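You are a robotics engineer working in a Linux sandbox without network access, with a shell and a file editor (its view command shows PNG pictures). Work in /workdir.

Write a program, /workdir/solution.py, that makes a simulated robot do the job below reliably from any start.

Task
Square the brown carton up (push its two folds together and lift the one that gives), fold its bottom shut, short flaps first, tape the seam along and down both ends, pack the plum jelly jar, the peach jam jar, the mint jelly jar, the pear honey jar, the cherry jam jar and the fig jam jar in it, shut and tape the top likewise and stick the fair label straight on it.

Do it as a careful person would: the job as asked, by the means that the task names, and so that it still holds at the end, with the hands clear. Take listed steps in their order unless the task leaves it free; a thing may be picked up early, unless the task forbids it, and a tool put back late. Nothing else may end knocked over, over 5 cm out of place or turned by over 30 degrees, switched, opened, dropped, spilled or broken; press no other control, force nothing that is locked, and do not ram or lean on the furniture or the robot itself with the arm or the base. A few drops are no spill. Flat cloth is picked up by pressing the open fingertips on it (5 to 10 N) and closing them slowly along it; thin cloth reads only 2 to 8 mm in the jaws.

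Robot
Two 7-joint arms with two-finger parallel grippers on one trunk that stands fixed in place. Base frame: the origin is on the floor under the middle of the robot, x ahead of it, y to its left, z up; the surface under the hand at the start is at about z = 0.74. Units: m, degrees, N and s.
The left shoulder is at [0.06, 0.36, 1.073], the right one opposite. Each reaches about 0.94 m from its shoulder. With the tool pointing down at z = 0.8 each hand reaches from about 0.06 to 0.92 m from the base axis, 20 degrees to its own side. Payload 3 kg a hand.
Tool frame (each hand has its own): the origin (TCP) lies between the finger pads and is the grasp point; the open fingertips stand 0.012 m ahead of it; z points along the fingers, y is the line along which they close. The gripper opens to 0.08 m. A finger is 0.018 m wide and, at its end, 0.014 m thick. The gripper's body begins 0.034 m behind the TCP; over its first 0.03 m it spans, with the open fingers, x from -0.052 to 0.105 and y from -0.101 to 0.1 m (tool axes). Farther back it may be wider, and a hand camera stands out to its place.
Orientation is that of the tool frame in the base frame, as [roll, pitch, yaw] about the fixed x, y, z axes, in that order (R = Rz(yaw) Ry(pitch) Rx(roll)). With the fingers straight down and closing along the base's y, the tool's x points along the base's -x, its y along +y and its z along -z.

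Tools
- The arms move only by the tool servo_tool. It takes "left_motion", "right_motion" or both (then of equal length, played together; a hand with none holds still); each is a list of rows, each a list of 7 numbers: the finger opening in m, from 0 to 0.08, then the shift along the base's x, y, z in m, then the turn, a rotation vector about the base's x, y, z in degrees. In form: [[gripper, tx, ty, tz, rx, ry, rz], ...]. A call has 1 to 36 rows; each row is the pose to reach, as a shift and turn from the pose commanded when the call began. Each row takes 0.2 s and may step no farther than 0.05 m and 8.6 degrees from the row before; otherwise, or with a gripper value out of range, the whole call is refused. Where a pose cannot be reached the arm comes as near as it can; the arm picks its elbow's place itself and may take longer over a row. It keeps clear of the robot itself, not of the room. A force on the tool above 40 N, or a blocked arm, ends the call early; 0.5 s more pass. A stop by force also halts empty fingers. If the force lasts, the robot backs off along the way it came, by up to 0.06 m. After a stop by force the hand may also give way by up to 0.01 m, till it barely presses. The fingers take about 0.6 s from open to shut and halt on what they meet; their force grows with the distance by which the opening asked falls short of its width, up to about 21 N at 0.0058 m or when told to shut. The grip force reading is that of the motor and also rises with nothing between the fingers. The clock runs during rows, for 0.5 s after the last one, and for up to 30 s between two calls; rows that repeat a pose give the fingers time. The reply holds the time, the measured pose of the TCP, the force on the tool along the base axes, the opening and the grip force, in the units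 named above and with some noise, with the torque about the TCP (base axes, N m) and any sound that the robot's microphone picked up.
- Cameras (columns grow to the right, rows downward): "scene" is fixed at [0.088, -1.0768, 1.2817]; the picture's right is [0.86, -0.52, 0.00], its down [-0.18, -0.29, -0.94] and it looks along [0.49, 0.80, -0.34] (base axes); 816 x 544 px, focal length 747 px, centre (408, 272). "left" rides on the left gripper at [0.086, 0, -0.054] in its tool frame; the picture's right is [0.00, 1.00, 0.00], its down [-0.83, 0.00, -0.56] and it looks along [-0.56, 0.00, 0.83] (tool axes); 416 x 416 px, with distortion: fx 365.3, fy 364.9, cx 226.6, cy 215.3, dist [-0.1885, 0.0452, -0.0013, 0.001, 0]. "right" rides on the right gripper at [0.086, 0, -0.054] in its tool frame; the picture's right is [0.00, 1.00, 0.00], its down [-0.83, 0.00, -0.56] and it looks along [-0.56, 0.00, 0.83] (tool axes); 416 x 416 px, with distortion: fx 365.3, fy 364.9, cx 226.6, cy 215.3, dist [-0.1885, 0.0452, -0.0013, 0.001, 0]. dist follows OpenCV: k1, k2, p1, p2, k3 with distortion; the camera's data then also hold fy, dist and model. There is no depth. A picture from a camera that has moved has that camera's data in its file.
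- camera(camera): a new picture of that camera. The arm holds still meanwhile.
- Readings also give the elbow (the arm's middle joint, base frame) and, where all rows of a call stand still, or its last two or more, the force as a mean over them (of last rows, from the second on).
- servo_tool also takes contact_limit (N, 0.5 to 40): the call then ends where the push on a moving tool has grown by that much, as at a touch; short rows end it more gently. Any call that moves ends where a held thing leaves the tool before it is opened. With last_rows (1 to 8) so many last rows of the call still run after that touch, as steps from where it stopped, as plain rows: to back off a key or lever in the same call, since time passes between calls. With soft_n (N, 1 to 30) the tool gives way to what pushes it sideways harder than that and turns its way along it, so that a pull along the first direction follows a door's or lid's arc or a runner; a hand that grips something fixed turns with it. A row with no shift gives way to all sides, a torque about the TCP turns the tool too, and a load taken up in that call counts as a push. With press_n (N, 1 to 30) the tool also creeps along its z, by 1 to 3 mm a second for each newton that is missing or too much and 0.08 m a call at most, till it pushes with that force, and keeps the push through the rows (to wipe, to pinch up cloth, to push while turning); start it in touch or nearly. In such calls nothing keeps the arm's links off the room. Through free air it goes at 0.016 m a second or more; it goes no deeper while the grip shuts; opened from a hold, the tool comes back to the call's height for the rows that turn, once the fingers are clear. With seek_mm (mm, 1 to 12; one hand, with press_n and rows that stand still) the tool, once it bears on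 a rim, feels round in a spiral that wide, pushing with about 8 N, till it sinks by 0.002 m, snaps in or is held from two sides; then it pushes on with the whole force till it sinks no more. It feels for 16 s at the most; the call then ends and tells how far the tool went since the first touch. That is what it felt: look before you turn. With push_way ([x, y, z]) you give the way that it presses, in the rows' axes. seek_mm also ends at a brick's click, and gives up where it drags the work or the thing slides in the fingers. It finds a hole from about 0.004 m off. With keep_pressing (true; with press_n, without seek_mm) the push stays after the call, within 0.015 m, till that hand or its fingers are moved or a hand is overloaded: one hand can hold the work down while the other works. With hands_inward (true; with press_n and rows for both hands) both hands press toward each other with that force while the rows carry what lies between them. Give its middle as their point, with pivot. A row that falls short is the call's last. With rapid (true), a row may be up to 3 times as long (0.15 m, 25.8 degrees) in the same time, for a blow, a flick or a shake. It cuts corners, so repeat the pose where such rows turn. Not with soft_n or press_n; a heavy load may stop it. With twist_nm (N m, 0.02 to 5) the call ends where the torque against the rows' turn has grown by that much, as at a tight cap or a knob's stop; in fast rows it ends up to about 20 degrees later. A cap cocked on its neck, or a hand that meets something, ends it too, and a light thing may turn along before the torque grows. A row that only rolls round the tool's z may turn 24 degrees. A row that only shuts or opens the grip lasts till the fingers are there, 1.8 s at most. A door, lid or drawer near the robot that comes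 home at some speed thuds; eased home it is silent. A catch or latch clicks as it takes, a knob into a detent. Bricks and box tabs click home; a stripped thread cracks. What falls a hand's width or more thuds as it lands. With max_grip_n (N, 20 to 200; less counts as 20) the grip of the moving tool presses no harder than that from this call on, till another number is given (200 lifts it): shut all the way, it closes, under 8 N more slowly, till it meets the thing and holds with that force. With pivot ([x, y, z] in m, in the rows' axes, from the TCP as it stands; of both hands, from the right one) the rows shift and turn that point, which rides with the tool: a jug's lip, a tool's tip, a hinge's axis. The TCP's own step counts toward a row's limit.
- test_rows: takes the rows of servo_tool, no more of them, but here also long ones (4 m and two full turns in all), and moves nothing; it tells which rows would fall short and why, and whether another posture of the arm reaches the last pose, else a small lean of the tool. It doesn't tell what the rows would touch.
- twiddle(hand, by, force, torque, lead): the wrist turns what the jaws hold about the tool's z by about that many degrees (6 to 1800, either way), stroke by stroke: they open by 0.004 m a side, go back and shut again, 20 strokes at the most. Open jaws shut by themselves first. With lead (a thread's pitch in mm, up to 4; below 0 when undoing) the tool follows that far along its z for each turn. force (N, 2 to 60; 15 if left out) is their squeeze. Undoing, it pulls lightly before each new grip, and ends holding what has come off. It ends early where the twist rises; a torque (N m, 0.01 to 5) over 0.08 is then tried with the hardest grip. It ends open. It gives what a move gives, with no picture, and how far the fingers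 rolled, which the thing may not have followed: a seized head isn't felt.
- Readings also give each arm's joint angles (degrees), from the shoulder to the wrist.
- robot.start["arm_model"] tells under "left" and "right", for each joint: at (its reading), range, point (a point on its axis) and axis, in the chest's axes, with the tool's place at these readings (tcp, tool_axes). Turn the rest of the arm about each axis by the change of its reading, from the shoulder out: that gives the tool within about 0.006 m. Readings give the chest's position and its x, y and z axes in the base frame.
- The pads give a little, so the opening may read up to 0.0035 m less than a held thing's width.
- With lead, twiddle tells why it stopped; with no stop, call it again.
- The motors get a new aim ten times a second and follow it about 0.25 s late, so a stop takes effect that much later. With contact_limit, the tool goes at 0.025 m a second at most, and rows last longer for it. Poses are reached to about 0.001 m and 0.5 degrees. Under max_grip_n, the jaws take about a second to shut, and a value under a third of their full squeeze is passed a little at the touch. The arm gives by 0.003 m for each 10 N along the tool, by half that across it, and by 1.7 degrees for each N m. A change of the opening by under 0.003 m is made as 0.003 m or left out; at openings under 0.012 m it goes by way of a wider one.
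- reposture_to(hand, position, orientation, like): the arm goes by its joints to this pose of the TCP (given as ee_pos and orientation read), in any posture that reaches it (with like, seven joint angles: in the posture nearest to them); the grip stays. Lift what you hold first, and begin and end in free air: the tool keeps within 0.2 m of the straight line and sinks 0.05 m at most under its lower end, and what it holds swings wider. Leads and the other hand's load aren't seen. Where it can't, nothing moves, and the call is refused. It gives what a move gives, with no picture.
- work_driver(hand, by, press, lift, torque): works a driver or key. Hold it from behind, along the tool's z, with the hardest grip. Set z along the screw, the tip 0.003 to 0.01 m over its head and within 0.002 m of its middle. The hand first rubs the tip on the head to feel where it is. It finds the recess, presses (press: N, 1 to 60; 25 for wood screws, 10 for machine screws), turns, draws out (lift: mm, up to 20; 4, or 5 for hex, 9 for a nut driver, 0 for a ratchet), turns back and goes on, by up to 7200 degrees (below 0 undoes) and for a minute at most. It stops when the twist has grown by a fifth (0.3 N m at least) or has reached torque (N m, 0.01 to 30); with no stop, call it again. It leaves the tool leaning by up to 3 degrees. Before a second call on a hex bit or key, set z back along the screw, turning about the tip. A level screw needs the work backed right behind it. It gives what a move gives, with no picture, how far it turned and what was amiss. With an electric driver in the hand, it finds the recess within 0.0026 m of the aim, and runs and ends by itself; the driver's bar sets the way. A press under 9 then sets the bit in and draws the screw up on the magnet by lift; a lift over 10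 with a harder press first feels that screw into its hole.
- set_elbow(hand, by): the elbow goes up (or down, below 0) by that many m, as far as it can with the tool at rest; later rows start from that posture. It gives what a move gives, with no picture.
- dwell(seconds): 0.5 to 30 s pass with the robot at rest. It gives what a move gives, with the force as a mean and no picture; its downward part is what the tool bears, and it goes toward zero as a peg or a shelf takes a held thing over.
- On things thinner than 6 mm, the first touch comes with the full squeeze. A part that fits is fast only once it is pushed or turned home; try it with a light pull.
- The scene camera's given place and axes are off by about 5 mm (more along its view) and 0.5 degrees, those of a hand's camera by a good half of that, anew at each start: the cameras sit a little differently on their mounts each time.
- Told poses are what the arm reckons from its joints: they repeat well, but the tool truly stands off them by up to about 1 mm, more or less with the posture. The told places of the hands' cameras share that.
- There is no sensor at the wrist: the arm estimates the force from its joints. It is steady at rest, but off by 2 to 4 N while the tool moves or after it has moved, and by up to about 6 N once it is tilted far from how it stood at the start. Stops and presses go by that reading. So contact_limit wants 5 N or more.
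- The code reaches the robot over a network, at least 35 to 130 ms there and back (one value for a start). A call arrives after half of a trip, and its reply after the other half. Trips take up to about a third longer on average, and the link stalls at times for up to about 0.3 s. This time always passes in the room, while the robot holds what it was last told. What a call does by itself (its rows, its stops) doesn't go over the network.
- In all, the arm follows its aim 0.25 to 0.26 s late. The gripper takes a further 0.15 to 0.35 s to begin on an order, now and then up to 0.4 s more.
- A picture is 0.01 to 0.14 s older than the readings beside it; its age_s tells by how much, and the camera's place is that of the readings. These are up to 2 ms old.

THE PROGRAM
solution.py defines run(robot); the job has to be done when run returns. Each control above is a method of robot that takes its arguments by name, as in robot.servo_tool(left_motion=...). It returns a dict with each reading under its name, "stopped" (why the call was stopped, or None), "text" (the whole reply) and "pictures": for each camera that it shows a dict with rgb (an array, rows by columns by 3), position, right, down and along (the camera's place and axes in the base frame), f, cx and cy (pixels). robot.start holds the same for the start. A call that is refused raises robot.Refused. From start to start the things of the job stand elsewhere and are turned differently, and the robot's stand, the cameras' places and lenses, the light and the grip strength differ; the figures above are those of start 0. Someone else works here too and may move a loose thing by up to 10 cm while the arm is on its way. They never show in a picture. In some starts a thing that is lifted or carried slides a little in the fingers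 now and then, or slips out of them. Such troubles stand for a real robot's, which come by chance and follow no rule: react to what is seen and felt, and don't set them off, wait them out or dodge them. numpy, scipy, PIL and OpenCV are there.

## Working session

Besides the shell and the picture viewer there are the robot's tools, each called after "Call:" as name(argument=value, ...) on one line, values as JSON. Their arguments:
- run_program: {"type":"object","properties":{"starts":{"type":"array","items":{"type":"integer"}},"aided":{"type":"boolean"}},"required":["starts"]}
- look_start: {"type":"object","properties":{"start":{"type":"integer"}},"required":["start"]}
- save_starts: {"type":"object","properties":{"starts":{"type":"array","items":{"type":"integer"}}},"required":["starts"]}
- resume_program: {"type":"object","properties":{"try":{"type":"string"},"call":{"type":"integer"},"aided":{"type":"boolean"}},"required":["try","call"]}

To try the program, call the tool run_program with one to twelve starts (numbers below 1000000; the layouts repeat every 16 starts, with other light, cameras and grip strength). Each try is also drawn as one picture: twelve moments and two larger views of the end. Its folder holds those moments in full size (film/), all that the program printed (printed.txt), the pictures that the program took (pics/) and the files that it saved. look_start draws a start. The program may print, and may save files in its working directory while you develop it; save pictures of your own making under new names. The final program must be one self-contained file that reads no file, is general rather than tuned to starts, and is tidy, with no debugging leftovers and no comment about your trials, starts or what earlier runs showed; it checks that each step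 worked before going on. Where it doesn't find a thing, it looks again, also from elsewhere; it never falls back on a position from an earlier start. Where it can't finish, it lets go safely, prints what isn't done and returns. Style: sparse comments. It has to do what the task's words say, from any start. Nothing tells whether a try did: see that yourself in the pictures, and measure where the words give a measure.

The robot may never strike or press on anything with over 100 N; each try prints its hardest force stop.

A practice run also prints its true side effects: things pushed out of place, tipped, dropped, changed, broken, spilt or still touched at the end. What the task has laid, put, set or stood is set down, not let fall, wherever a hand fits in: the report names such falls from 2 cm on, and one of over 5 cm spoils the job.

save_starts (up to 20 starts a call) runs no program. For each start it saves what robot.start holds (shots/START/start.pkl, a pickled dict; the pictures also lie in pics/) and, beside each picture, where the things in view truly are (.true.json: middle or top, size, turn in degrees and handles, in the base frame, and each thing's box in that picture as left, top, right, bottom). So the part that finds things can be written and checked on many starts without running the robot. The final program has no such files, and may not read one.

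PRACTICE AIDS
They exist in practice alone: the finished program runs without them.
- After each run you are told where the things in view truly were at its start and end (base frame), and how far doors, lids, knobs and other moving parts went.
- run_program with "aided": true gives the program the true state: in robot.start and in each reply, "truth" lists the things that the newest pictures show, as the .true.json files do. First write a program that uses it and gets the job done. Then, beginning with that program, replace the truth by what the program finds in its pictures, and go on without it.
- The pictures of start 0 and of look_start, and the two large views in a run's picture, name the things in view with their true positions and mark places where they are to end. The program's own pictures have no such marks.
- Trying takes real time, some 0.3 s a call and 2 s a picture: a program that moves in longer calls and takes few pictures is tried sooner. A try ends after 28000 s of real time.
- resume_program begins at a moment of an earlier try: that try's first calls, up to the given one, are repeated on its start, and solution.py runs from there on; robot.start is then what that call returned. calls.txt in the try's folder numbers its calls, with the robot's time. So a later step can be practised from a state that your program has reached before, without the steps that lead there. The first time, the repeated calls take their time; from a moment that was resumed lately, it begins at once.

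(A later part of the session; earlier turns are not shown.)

View /workdir/v/m0.png

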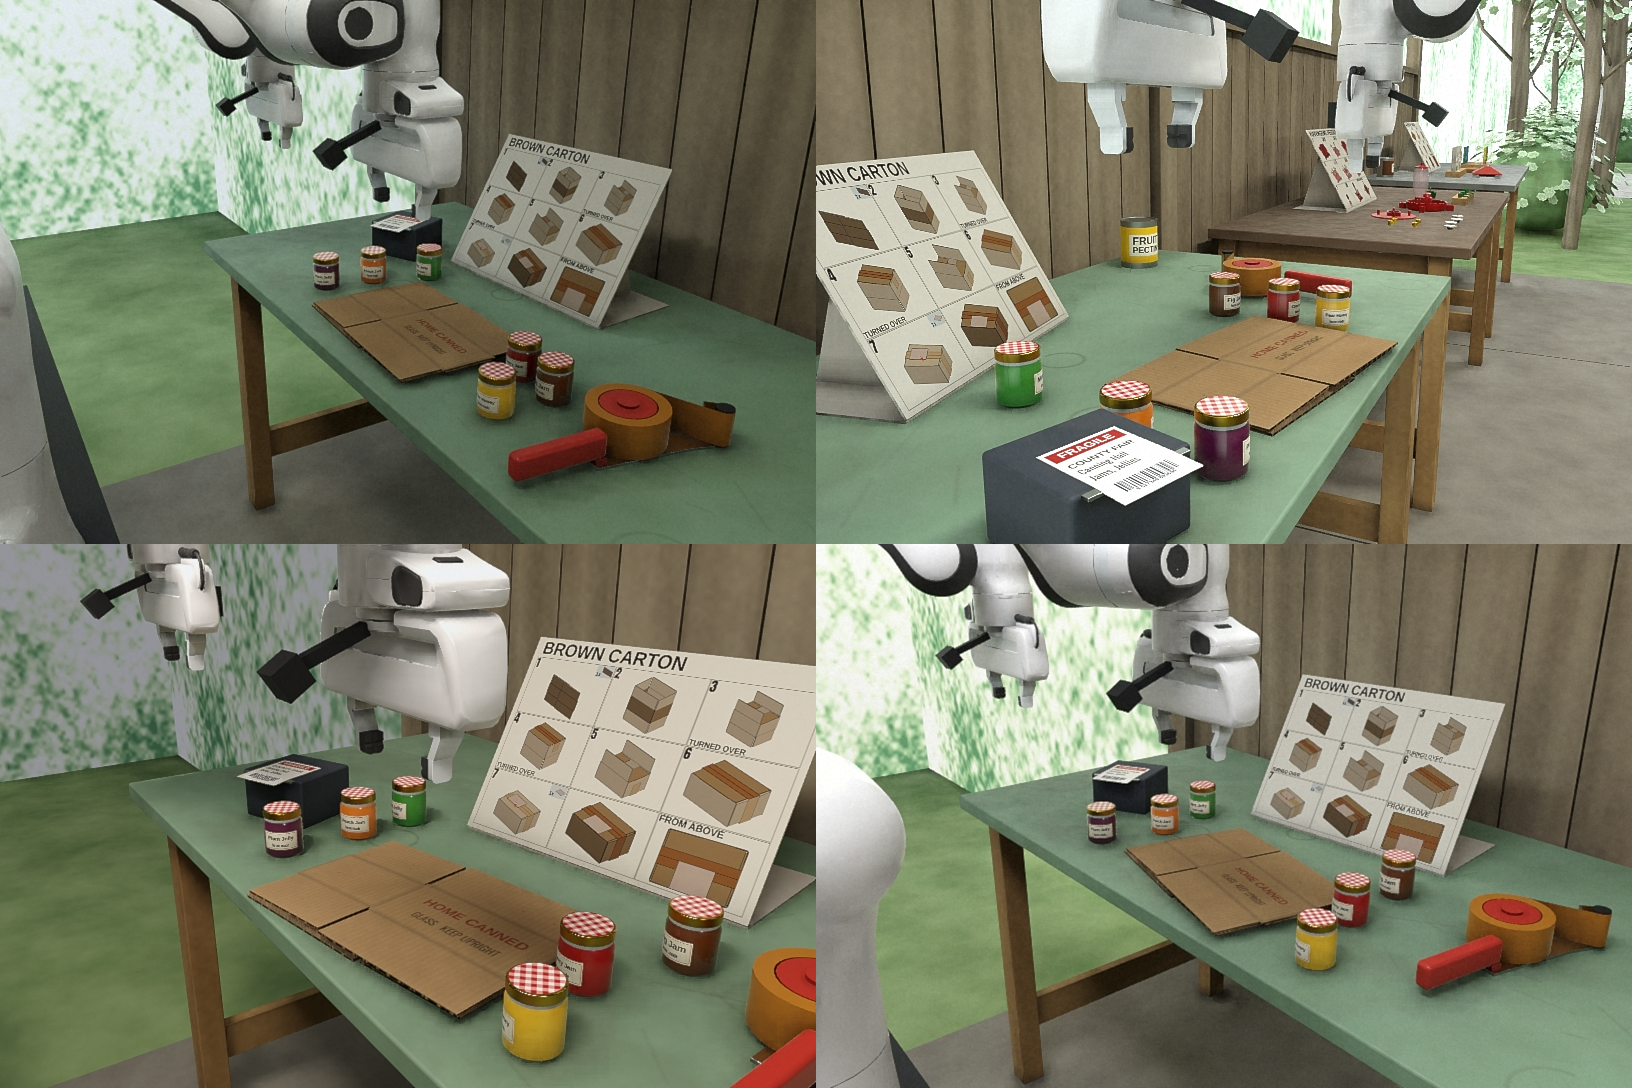

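View /workdir/v/board.png

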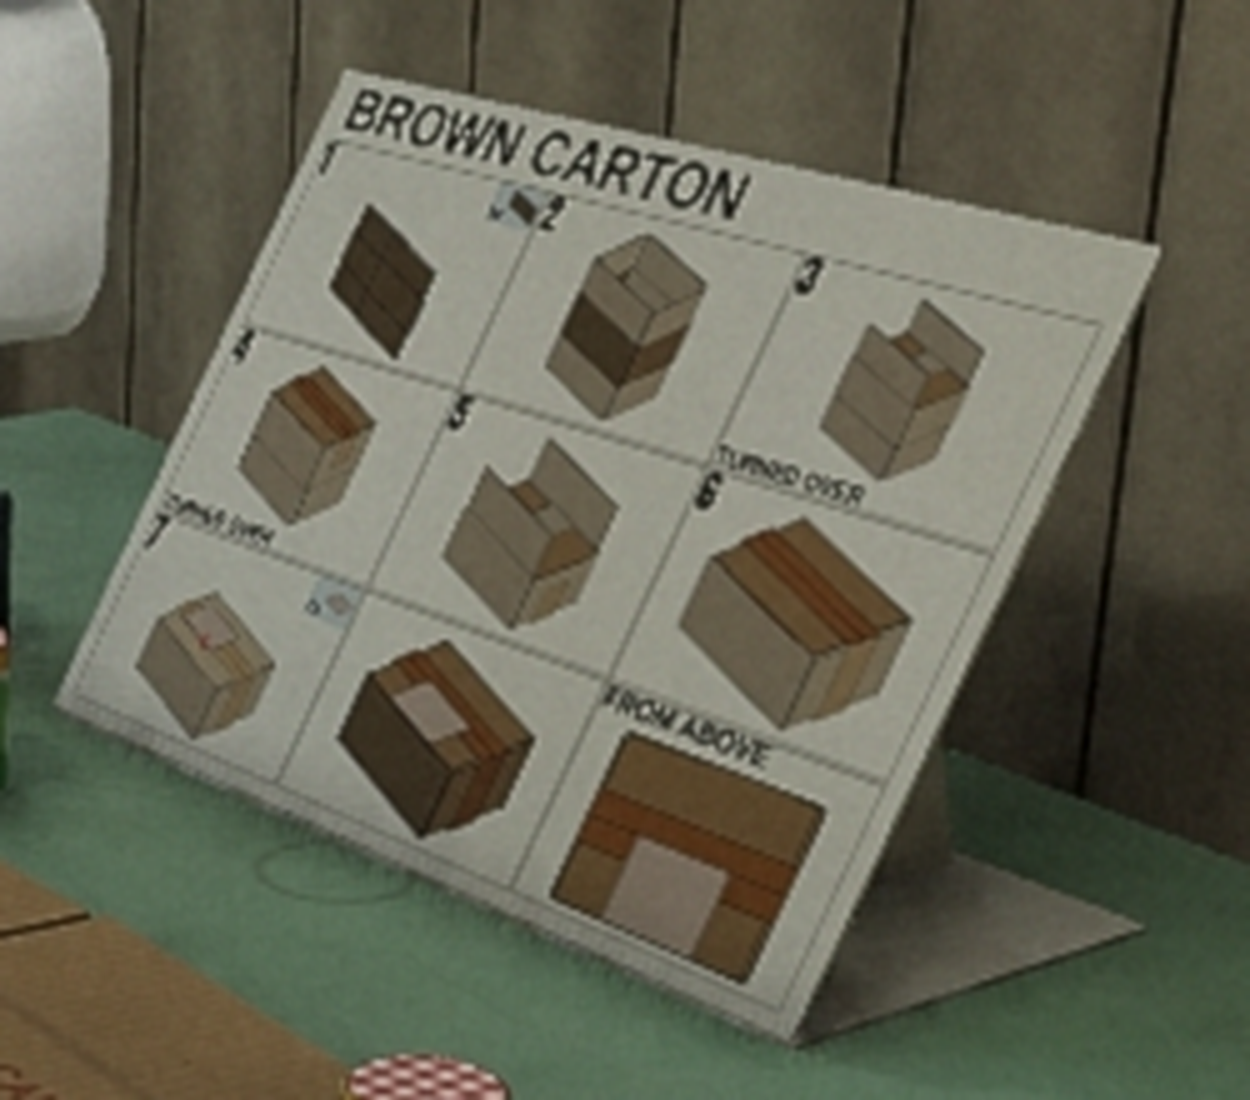

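View /workdir/v/m1.png

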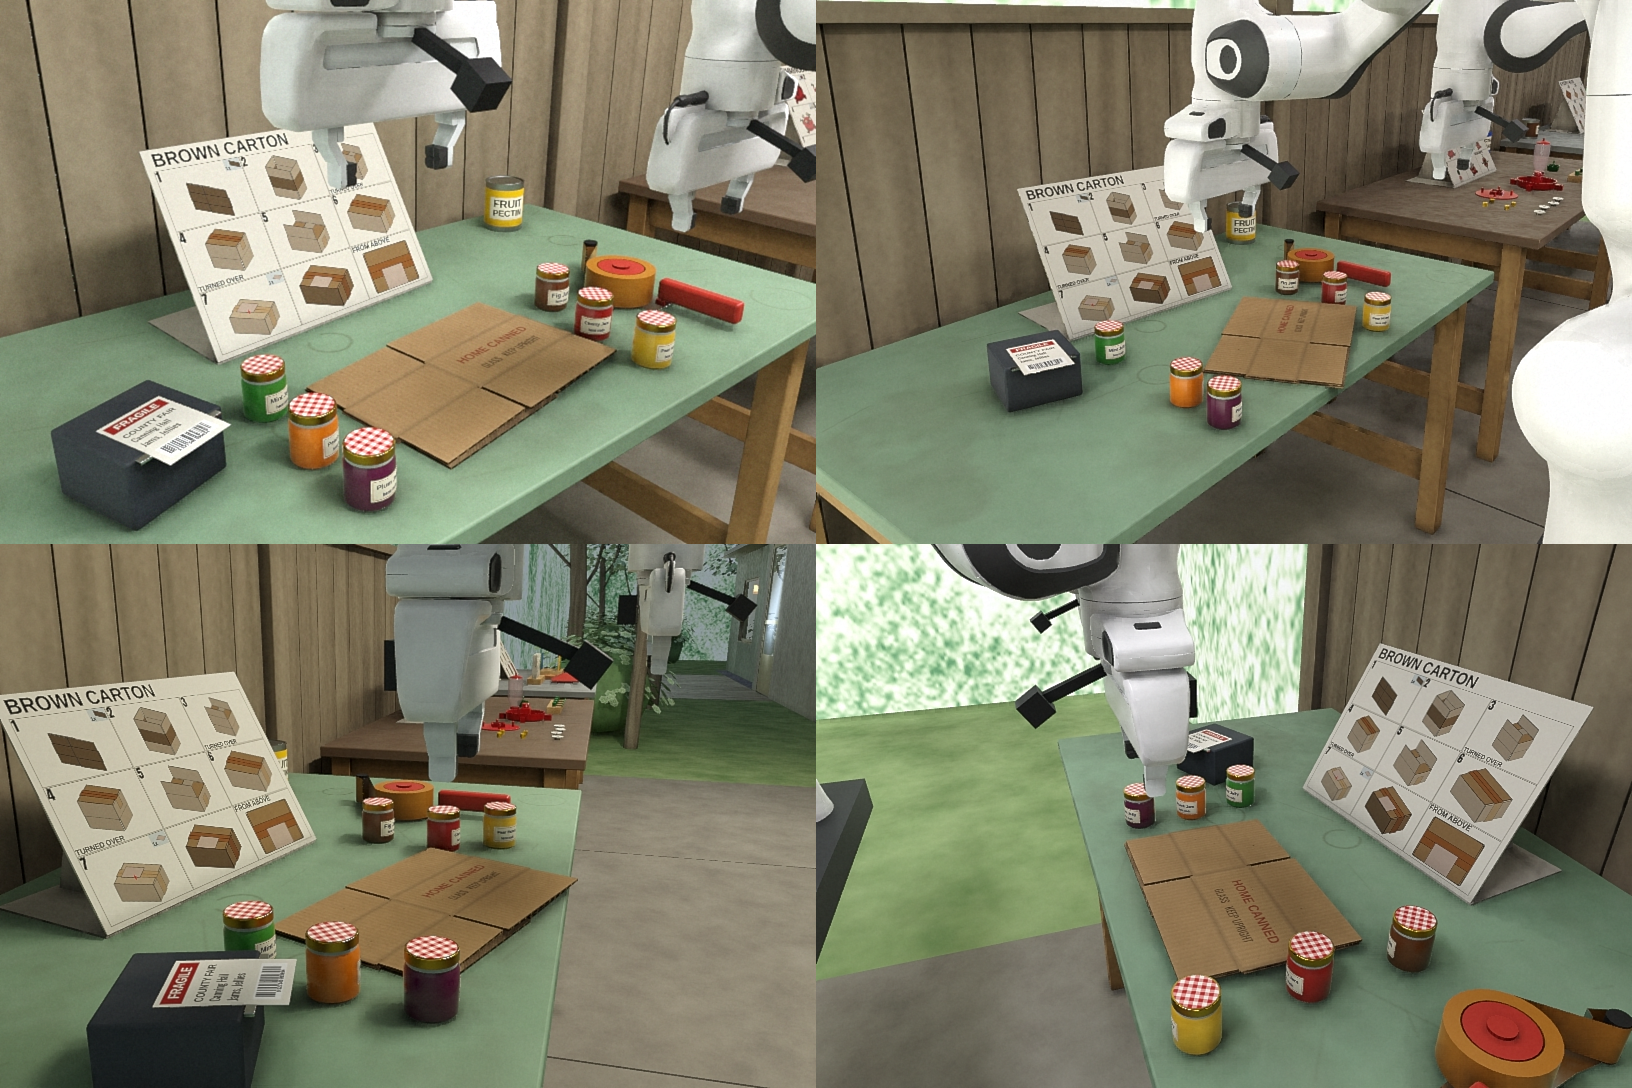

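View /workdir/v/m2.png

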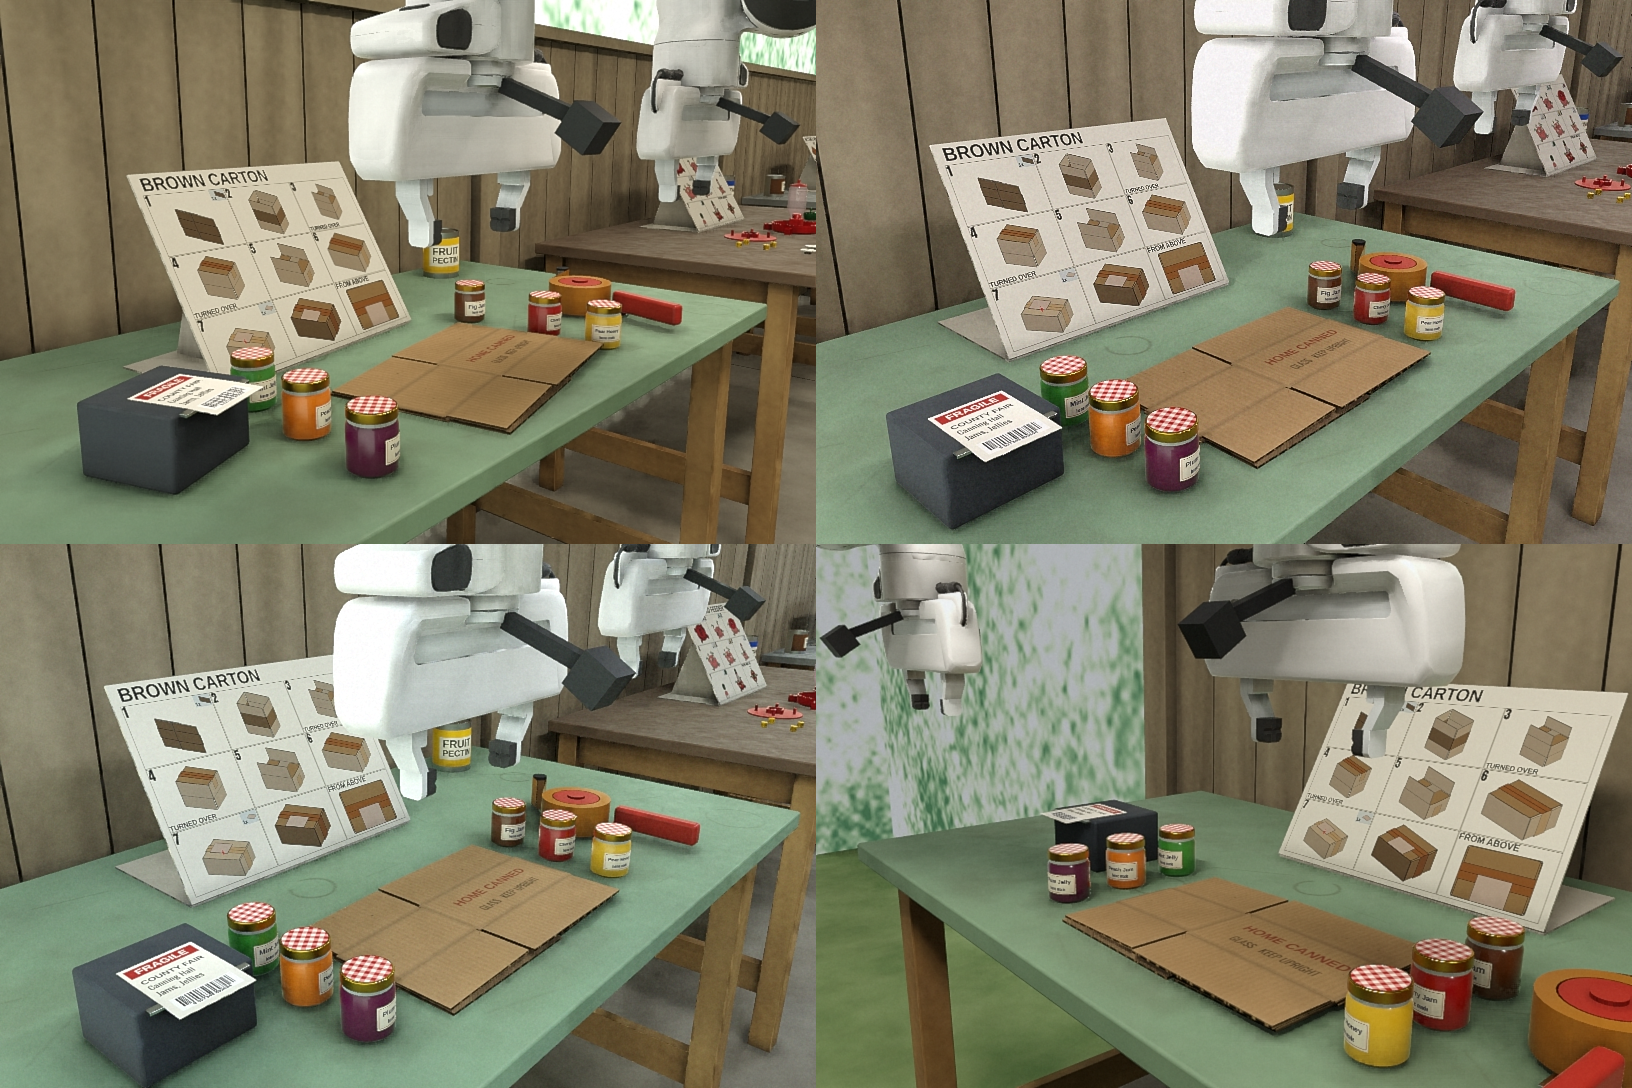

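View /workdir/v/m3.png

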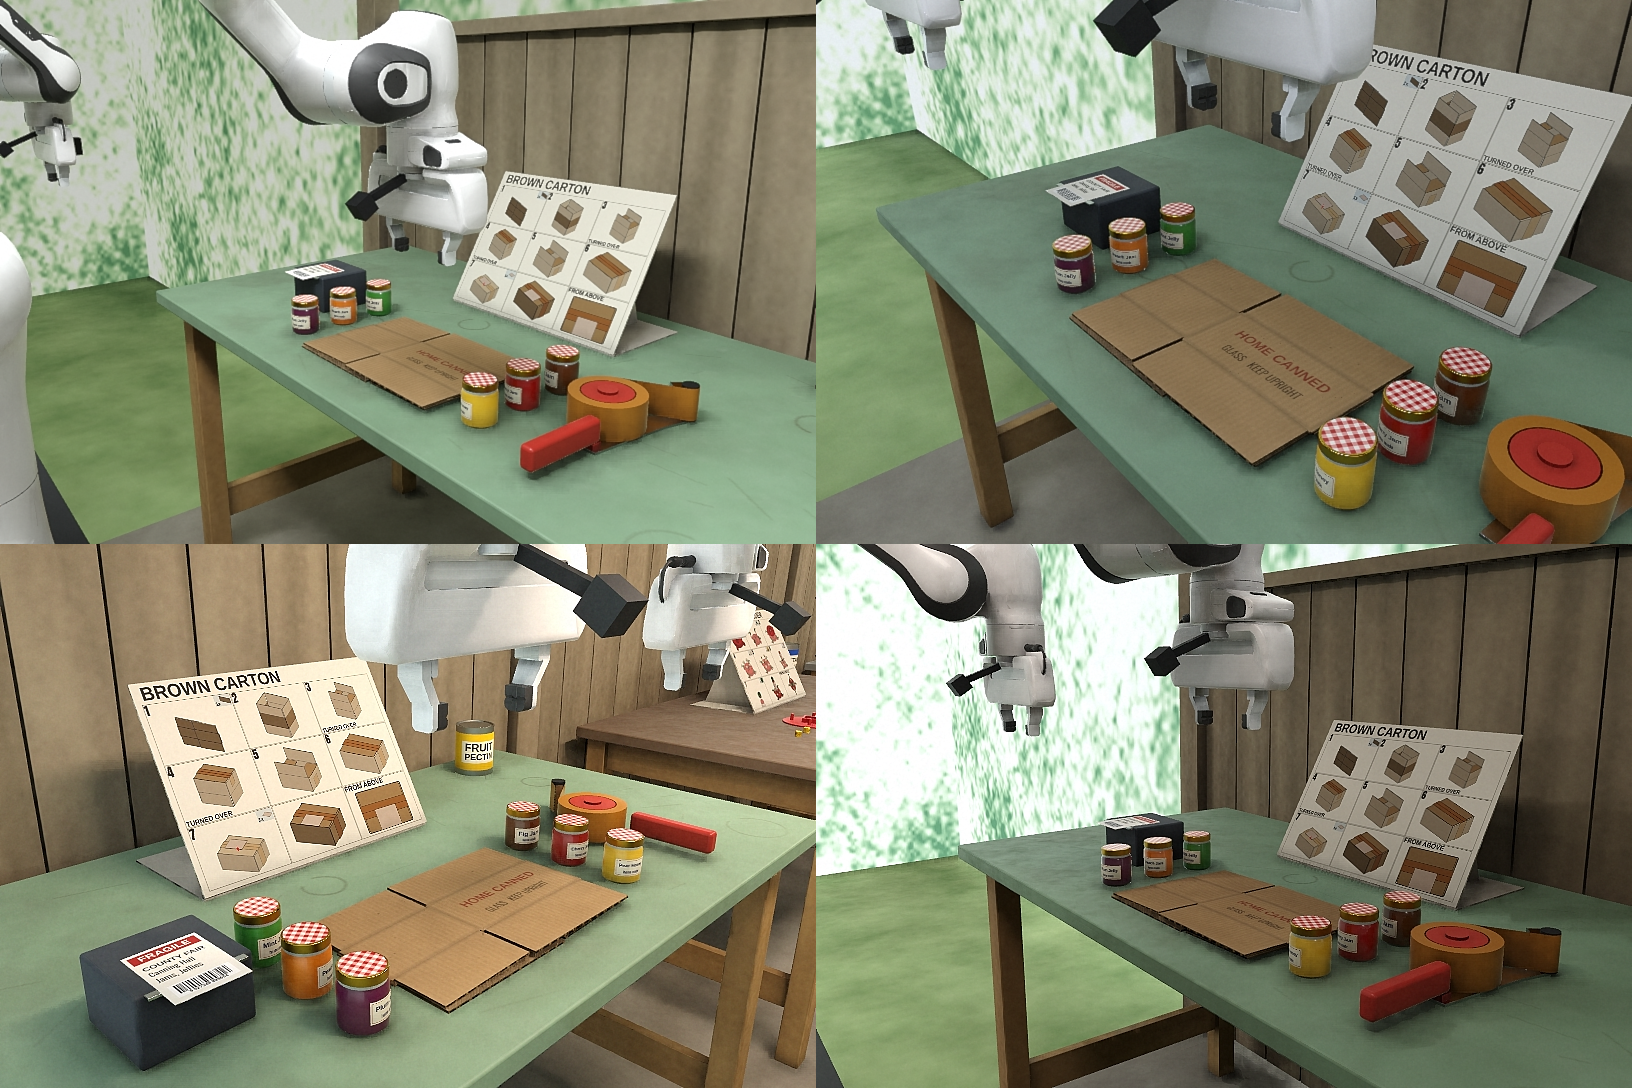

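```bash
cd /workdir; mkdir -p dev; cat > dev/base.py <<'EOF'
import math
import time
import numpy as np
import cv2
from scipy.spatial.transform import Rotation as Rot, Slerp

X, Y, Z = np.eye(3)
HANDS = ("left", "right")


def vec(*a):
    return np.array(a, float)


def unit(v):
    v = np.asarray(v, float)
    return v / np.linalg.norm(v)


def turn(axis, deg):
    return Rot.from_rotvec(unit(axis) * math.radians(deg)).as_matrix()


def tool(z, x):
    """Tool axes with the fingers along z and the camera on the side of x."""
    z = unit(z)
    x = unit(np.asarray(x, float) - z * (z @ np.asarray(x, float)))
    return np.column_stack([x, np.cross(z, x), z])


DOWN = tool(-Z, -X)


def angle_between(A, B):
    return math.degrees(Rot.from_matrix(A @ B.T).magnitude())


class Bot:
    def __init__(self, robot):
        self.r = robot
        self.last = robot.start
        self.cmd = {h: self.pose(h) for h in HANDS}
        self.grip = {h: min(0.08, max(0.0, robot.start[h + "_opening"])) for h in HANDS}

    def pose(self, h):
        return (np.array(self.last[h + "_ee_pos"], float),
                Rot.from_euler("xyz", self.last[h + "_orientation"], degrees=True).as_matrix())

    def force(self, h):
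        return np.array(self.last[h + "_ft_force"], float)

    def opening(self, h):
        return self.last[h + "_opening"]

    def rows(self, h, path):
        p0, R0 = self.cmd[h]
        return [[float(g), *map(float, p - p0), *map(float, Rot.from_matrix(R @ R0.T).as_rotvec(degrees=True))]
                for p, R, g in path]

    def play(self, paths, **kw):
        n = max(len(p) for p in paths.values())
        paths = {h: list(p) + [p[-1]] * (n - len(p)) for h, p in paths.items()}
        for i in range(0, n, 36):
            part = {h: p[i:i + 36] for h, p in paths.items()}
            self.last = self.r.servo_tool(**{h + "_motion": self.rows(h, p) for h, p in part.items()}, **kw)
            for h, p in part.items():
                self.cmd[h], self.grip[h] = p[-1][:2], p[-1][2]
            if self.last["stopped"]:
                for h in part:
                    self.cmd[h] = self.pose(h)
                return False
        return True

    def line(self, h, way, step=0.04, deg=7.0):
        p0, R0 = self.cmd[h]
        g0 = self.grip[h]
        out = []
        for w in way:
            p, R, g = (tuple(w) + (None, None))[:3]
            p = p0 if p is None else np.asarray(p, float)
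            R = R0 if R is None else R
            g = g0 if g is None else g
            n = max(1, math.ceil(np.linalg.norm(p - p0) / step), math.ceil(angle_between(R, R0) / deg))
            rv = Rot.from_matrix(R @ R0.T).as_rotvec()
            out += [(p0 + (p - p0) * k / n, Rot.from_rotvec(rv * k / n).as_matrix() @ R0, g) for k in range(1, n + 1)]
            p0, R0, g0 = p, R, g
        return out

    def go(self, h, *way, step=0.04, deg=7.0, **kw):
        return self.play({h: self.line(h, way, step, deg)}, **kw)

    def look(self, cam):
        r = self.r.camera(camera=cam)
        return r["pictures"][cam]


def cam_pose(eye, target, up):
    """Tool pose that puts the hand camera at eye, looking at target, with the picture's top towards up."""
    a = unit(np.asarray(target, float) - eye)
    d = -unit(np.asarray(up, float) - a * (a @ np.asarray(up, float)))
    C = np.column_stack([np.cross(d, a), d, a])
    Ct = np.column_stack([vec(0, 1, 0), vec(-0.8271, 0, -0.5621), vec(-0.5621, 0, 0.8271)])
    R = Rot.from_matrix(C @ Ct.T).as_matrix()
    return np.asarray(eye, float) - R @ vec(0.086, 0, -0.054), R
EOF
cat > dev/e1.py <<'EOF'
def run(robot):
    import os
    print(os.getcwd(), os.listdir('.'), os.path.exists('/workdir/dev/base.py'))
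    b = Bot(robot)
    t0=time.time()
    b.go('right', (vec(0.62,-0.475,1.0), DOWN))
    print(time.time()-t0, b.last['text']); print(b.last.keys(), b.last.get('pictures',{}).keys())
    r=robot.camera(camera='right'); print(r.keys(), r['text'])
    print(r.get('truth'))
    for eye,tg,up in [((0.77,-0.475,1.0),(0.77,-0.475,0.76),-X),((0.85,-0.475,0.94),(0.86,-0.475,0.76),-X),((0.7,-0.475,0.94),(0.71,-0.475,0.76),-X),((0.75,-0.30,0.95),(0.78,-0.475,0.76),Y),((0.78,-0.66,0.92),(0.78,-0.475,0.76),-Y)]:
        p,R=cam_pose(vec(*eye),tg,up)
        b.go('right',(p,R)); print(p, b.last['right_ee_pos'], b.last['right_orientation'], b.last['stopped'], b.last['right_joint angles'])
        b.look('right')
    for eye,tg,up in [((0.76,0.27,1.0),(0.78,0.27,0.8),-X),((0.60,0.27,0.93),(0.76,0.27,0.8),-X),((0.7,-0.08,1.15),(0.75,-0.08,0.74),-X),((0.70,-0.08,1.1),(1.0,-0.08,0.86),-X)]:
        p,R=cam_pose(vec(*eye),tg,up)
        b.go('left',(p,R)); print(p, b.last['left_ee_pos'], b.last['left_orientation'], b.last['stopped'], b.last['left_joint angles'])
        b.look('left')
EOF
cat dev/base.py dev/e1.py > solution.py
```

```text
(no output)
```

Call:
run_program(starts=[9], aided=true)

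```text
start 9: the program ran to its end; ended at 28 s after 20 calls; force stops 0; side effects: none; picture: runs/002_start9/film.png
truly, at the start (base frame, m): brown carton middle [0.75, -0.028, 0.742], turned -90.0 degrees; plum jelly jar middle [0.68, 0.143, 0.772], turned -65.0 degrees; brown carton inside top [0.71, -0.028, 0.816], turned -90.0 degrees; peach jam jar middle [0.766, 0.143, 0.772], turned -52.0 degrees; mint jelly jar middle [0.852, 0.143, 0.772], turned -74.0 degrees; pear honey jar middle [0.68, -0.343, 0.772], turned -120.0 degrees; cherry jam jar middle [0.766, -0.343, 0.772], turned -102.0 degrees; fig jam jar middle [0.852, -0.343, 0.772], turned -115.0 degrees; fair label middle [0.778, 0.27, 0.815], turned -90.0 degrees; brown carton right bottom flap middle [0.671, -0.205, 0.744], turned to -0.0 degrees (shut 90.0, open 0.0); brown carton back bottom flap middle [0.667, -0.173, 0.751], turned to 0.0 degrees (shut 90.0, open 0.0); brown carton left bottom flap middle [0.671, 0.005, 0.748], turned to 0.0 degrees (shut 90.0, open 0.0); brown carton back wall middle [0.75, -0.173, 0.751], turned to 178.0 degrees (shut 90.0, open 0.0); brown carton front bottom flap middle [0.667, -0.028, 0.742], turned to 0.0 degrees (shut 90.0, open 0.0); brown carton left wall middle [0.75, 0.005, 0.748], turned to 2.0 degrees (shut 90.0, open 0.0); label feeder middle [0.811, 0.27, 0.777], turned -90.0 degrees
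truly, at the end (base frame, m): brown carton middle [0.75, -0.028, 0.742], turned -90.0 degrees; plum jelly jar middle [0.68, 0.143, 0.772], turned -65.0 degrees; brown carton inside top [0.71, -0.028, 0.816], turned -90.0 degrees; peach jam jar middle [0.766, 0.143, 0.772], turned -52.0 degrees; mint jelly jar middle [0.852, 0.143, 0.772], turned -74.0 degrees; pear honey jar middle [0.68, -0.343, 0.772], turned -120.0 degrees; cherry jam jar middle [0.766, -0.343, 0.772], turned -102.0 degrees; fig jam jar middle [0.852, -0.343, 0.772], turned -115.0 degrees; fair label middle [0.778, 0.27, 0.815], turned -90.0 degrees; red tape gun middle [0.768, -0.475, 0.769], turned 0.0 degrees; brown carton left wall middle [0.75, 0.005, 0.748], turned to 2.0 degrees (shut 90.0, open 0.0); brown carton left bottom flap middle [0.671, 0.005, 0.748], turned to 0.0 degrees (shut 90.0, open 0.0); brown carton left top flap middle [0.829, 0.005, 0.748], turned to 0.0 degrees (shut 90.0, open 0.0); brown carton front bottom flap middle [0.667, -0.028, 0.742], turned to 0.0 degrees (shut 90.0, open 0.0); brown carton front top flap middle [0.833, -0.028, 0.742], turned to 0.0 degrees (shut 90.0, open 0.0); brown carton back wall middle [0.75, -0.173, 0.751], turned to 178.0 degrees (shut 90.0, open 0.0)
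truly, parts that move: brown carton right bottom flap turns from 90 (shut) to 0 (open) degrees: -0 at the start, -0 to -0 on the way, -0 at the end; brown carton back bottom flap turns from 90 (shut) to 0 (open) degrees: 0 at the start, 0 to 0 on the way, 0 at the end; brown carton left bottom flap turns from 90 (shut) to 0 (open) degrees: 0 at the start, 0 to 0 on the way, 0 at the end; brown carton back wall turns from 90 (shut) to 0 (open) degrees: 178 at the start, 178 to 178 on the way, 178 at the end; brown carton front bottom flap turns from 90 (shut) to 0 (open) degrees: 0 at the start, 0 to 0 on the way, 0 at the end; brown carton left wall turns from 90 (shut) to 0 (open) degrees: 2 at the start, 2 to 2 on the way, 2 at the end; brown carton right wall turns from 90 (shut) to 0 (open) degrees: 2 at the start, 2 to 2 on the way, 2 at the end; brown carton right top flap turns from 90 (shut) to 0 (open) degrees: -0 at the start, -0 to -0 on the way, -0 at the end
492, 0.769]]}, {'name': 'brown carton left bottom flap', 'centre': [0.671, 0.005, 0.748], 'handles': [[0.643, -0.018, 0.749]], 'moves': 'turns', 'axis': [0.0, -1.0, 0.03], 'pivot': [0.708, 0.005, 0.748], 'now': 0.0, 'shut_open': [90.0, 0.0]}, {'name': 'brown carton right bottom flap', 'centre': [0.671, -0.205, 0.744], 'handles': [[0.643, -0.182, 0.743]], 'moves': 'turns', 'axis': [0.0, 1.0, -0.03], 'pivot': [0.708, -0.205, 0.744], 'now': -0.0, 'shut_open': [90.0, 0.0]}, {'name': 'brown carton front bottom flap', 'centre': [0.667, -0.028, 0.742], 'handles': [[0.639, 0.006, 0.742]], 'moves': 'turns', 'axis': [0.0, 1.0, 0.0], 'pivot': [0.704, -0.028, 0.742], 'now': 0.0, 'shut_open': [90.0, 0.0]}, {'name': 'brown carton right wall', 'centre': [0.75, -0.206, 0.744], 'moves': 'turns', 'axis': [-1.0, 0.0, 0.0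], 'pivot': [0.75, -0.133, 0.743], 'now': 2.0, 'shut_open': [90.0, 0.0]}, {'name': 'brown carton back bottom flap', 'centre': [0.667, -0.173, 0.751], 'handles': [[0.639, -0.207, 0.751]], 'moves': 'turns', 'axis': [0.0, -1.0, 0.0], 'pivot': [0.704, -0.173, 0.751], 'now': 0.0, 'shut_open': [90.0, 0.0]}, {'name': 'brown carton left wall', 'centre': [0.75, 0.005, 0.748], 'moves': 'turns', 'axis': [-1.0, 0.0, 0.0], 'pivot': [0.75, -0.068, 0.749], 'now': 2.0, 'shut_open': [90.0, 0.0]}]
[ 0.81077616 -0.475       0.90699836] [0.7589, -0.475, 0.9321] [179.8, -24.9, 180.0] None [-6.8, 67.8, -4.7, 28.5, 0.6, 108.4, -9.5]
[ 0.89587219 -0.475       0.84940341] [0.7592, -0.4748, 0.9314] [179.8, -24.8, 180.0] None [-6.8, 67.5, -4.7, 29.1, 0.6, 108.0, -9.5]
[ 0.74587219 -0.475       0.84940341] [0.6092, -0.4742, 0.9312] [179.8, -24.8, 180.0] None [-4.1, 25.7, -7.1, 101.7, -1.4, 77.1, -10.5]
[ 0.7564493  -0.39274723  0.90915446] [0.6202, -0.3919, 0.9907] [170.6, 14.1, 87.7] None [13.2, 4.5, -14.0, 128.5, -20.8, 39.8, 105.6]
[ 0.78       -0.56298318  0.89000439] [0.6429, -0.5628, 0.9719] [180.0, 21.1, -89.8] None [-21.1, 22.6, -3.6, 101.9, 22.4, 66.4, -125.8]
[0.80982781 0.27       0.91151729] [0.7636, 0.2529, 0.9319] [180.0, -24.0, -180.0] None [7.9, 68.9, -0.9, 26.3, 4.0, 108.6, 7.8]
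[0.69789302 0.27       0.90300081] [0.6506, 0.252, 0.9235] [-179.8, 21.2, -179.7] None [14.6, 14.9, -4.7, 130.8, -10.3, 13.5, 20.1]
[ 0.75173455 -0.08        1.06261844] [0.693, -0.0195, 1.0477] [-179.9, -13.2, 180.0] None [26.9, 57.3, 6.3, 31.4, 1.6, 102.7, 31.0]
[ 0.79809475 -0.08        1.07374317] [0.7391, -0.02, 1.0589] [180.0, 31.4, -179.8] None [35.5, 30.0, -5.3, 87.3, -22.0, 37.6, 46.1]
```

```bash
cd /workdir; ls -R runs | head -80; cat runs/002_start9/calls.txt; cut -c1-600 runs/002_start9/printed.txt
```

```text
runs:
002_start9

runs/002_start9:
calls.txt
film
film.png
pics
printed.txt
solution.py

runs/002_start9/film:
00_0s.png
01_0s.png
02_7s.png
03_7s.png
04_7s.png
05_18s.png
06_18s.png
07_23s.png
08_23s.png
09_23s.png
10_28s.png
11_28s.png

runs/002_start9/pics:
000_left.json
000_left.png
000_right.json
000_right.png
000_scene.json
000_scene.png
002_right.json
002_right.png
004_right.json
004_right.png
006_right.json
006_right.png
009_right.json
009_right.png
011_right.json
011_right.png
014_right.json
014_right.png
016_left.json
016_left.png
019_left.json
019_left.png
021_left.json
021_left.png
023_left.json
023_left.png
1 1.8 s servo_tool
2 1.8 s camera
3 3.9 s servo_tool
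4 3.9 s camera
5 4.7 s servo_tool
6 4.8 s camera
7 7.4 s servo_tool
8 7.5 s camera
9 11.8 s servo_tool
10 11.9 s camera
11 17.7 s servo_tool
12 17.7 s camera
13 20.2 s servo_tool
14 20.3 s camera
15 22.7 s servo_tool
16 22.8 s camera
17 25.4 s servo_tool
18 25.4 s camera
19 27.6 s servo_tool
20 27.7 s camera
/workdir/runs/002_start9 ['.link', 'solution.py', 'printed.txt', 'pics'] True
2.615192174911499 time: 1.8
left_ee_pos: [0.5172, 0.1554, 1.0432]
left_orientation: [180.0, -0.1, 179.9]
left_ft_force: [0.5, 1.4, 1.4]
left_ft_torque: [-0.06, 0.11, -0.05]
left_opening: 0.0799
left_finger_force: 0.1
left_joint angles: [19.2, -6.1, 4.9, 129.9, 0.7, 56.3, 23.6]
left_elbow: [0.1029, 0.3379, 1.3961]
right_ee_pos: [0.62, -0.4755, 1.0008]
right_orientation: [179.8, 0.0, 179.9]
right_ft_force: [0.6, 2.3, 0.8]
right_ft_torque: [-0.15, -0.06, 0.04]
right_opening: 0.0799
right_finger_force: 0.0
right_joint angles: [-5.6, 8.5, -6.3, 118.6, 1.4, 53.0, -12.5]
right_elbow: [0.186, -0.3811, 1.3729]
right joints allow a turn about the tool's z of: [130.0, -200.0]
chest position: [-0.0001, 0.0001, 1.0729]
chest axes: [[1.0, 0.0, 0.0001], [0.0, 1.0, -0.0002], [-0.0001, 0.0002, 1.0]]
dict_keys(['stopped', 'text', 'time', 'left_ee_pos', 'left_orientation', 'left_ft_force', 'left_ft_torque', 'left_opening', 'left_finger_force', 'left_joint angles', 'left_elbow', 'right_ee_pos', 'right_orientation', 'right_ft_force', 'right_ft_torque', 'right_opening', 'right_finger_force', 'right_joint angles', 'right_elbow', "right joints allow a turn about the tool's z of", 'chest position', 'chest axes', 'truth', 'pictures']) dict_keys([])
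dict_keys(['stopped', 'text', 'taken', 'truth', 'pictures']) taken
[{'name': 'brown carton', 'centre': [0.75, -0.028, 0.742], 'size': [0.21, 0.091, 0.004], 'yaw': -90.0, 'tilt': 0, 'foot_top_z': [0.74, 0.743]}, {'name': 'plum jelly jar', 'centre': [0.68, 0.143, 0.772], 'size': [0.052, 0.052, 0.065], 'yaw': -65.0, 'tilt': 0, 'foot_top_z': [0.74, 0.805]}, {'name': 'brown carton inside', 'top': [0.71, -0.028, 0.816], 'size': [0.198, 0.133], 'yaw': -90.0}, {'name': 'peach jam jar', 'centre': [0.766, 0.143, 0.772], 'size': [0.052, 0.052, 0.065], 'yaw': -52.0, 'tilt': 0, 'foot_top_z': [0.74, 0.805]}, {'name': 'mint jelly jar', 'centre': [0.852, 0.143, 0.772], 'size
[ 0.81077616 -0.475       0.90699836] [0.7589, -0.475, 0.9321] [179.8, -24.9, 180.0] None [-6.8, 67.8, -4.7, 28.5, 0.6, 108.4, -9.5]
[ 0.89587219 -0.475       0.84940341] [0.7592, -0.4748, 0.9314] [179.8, -24.8, 180.0] None [-6.8, 67.5, -4.7, 29.1, 0.6, 108.0, -9.5]
[ 0.74587219 -0.475       0.84940341] [0.6092, -0.4742, 0.9312] [179.8, -24.8, 180.0] None [-4.1, 25.7, -7.1, 101.7, -1.4, 77.1, -10.5]
[ 0.7564493  -0.39274723  0.90915446] [0.6202, -0.3919, 0.9907] [170.6, 14.1, 87.7] None [13.2, 4.5, -14.0, 128.5, -20.8, 39.8, 105.6]
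[ 0.78       -0.56298318  0.89000439] [0.6429, -0.5628, 0.9719] [180.0, 21.1, -89.8] None [-21.1, 22.6, -3.6, 101.9, 22.4, 66.4, -125.8]
[0.80982781 0.27       0.91151729] [0.7636, 0.2529, 0.9319] [180.0, -24.0, -180.0] None [7.9, 68.9, -0.9, 26.3, 4.0, 108.6, 7.8]
[0.69789302 0.27       0.90300081] [0.6506, 0.252, 0.9235] [-179.8, 21.2, -179.7] None [14.6, 14.9, -4.7, 130.8, -10.3, 13.5, 20.1]
[ 0.75173455 -0.08        1.06261844] [0.693, -0.0195, 1.0477] [-179.9, -13.2, 180.0] None [26.9, 57.3, 6.3, 31.4, 1.6, 102.7, 31.0]
[ 0.79809475 -0.08        1.07374317] [0.7391, -0.02, 1.0589] [180.0, 31.4, -179.8] None [35.5, 30.0, -5.3, 87.3, -22.0, 37.6, 46.1]
```

```bash
cd /workdir; cat > dev/mont.py <<'EOF'
import sys, glob, os
from PIL import Image, ImageDraw
def mont(files,out,cols=3,scale=1.0):
    ims=[Image.open(f).convert('RGB') for f in files]
    w=max(i.width for i in ims); h=max(i.height for i in ims)
    w=int(w*scale);h=int(h*scale)
    rows=(len(ims)+cols-1)//cols
    M=Image.new('RGB',(w*min(cols,len(ims)),h*rows))
    for k,(i,f) in enumerate(zip(ims,files)):
        s=min(w/i.width,h/i.height)
        i=i.resize((int(i.width*s),int(i.height*s)),Image.LANCZOS)
        ImageDraw.Draw(i).text((3,3),os.path.basename(f),fill=(255,255,0))
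        M.paste(i,((k%cols)*w,(k//cols)*h))
    M.save(out)
if __name__=='__main__':
    mont(sys.argv[4:],sys.argv[1],int(sys.argv[2]),float(sys.argv[3]))
EOF
P=runs/002_start9/pics; python3 dev/mont.py v/a.png 3 1.5 $P/002_right.png $P/004_right.png $P/009_right.png $P/011_right.png $P/014_right.png $P/016_left.png;  python3 dev/mont.py v/b.png 3 1.5 $P/019_left.png $P/021_left.png $P/023_left.png
```

```text
(no output)
```

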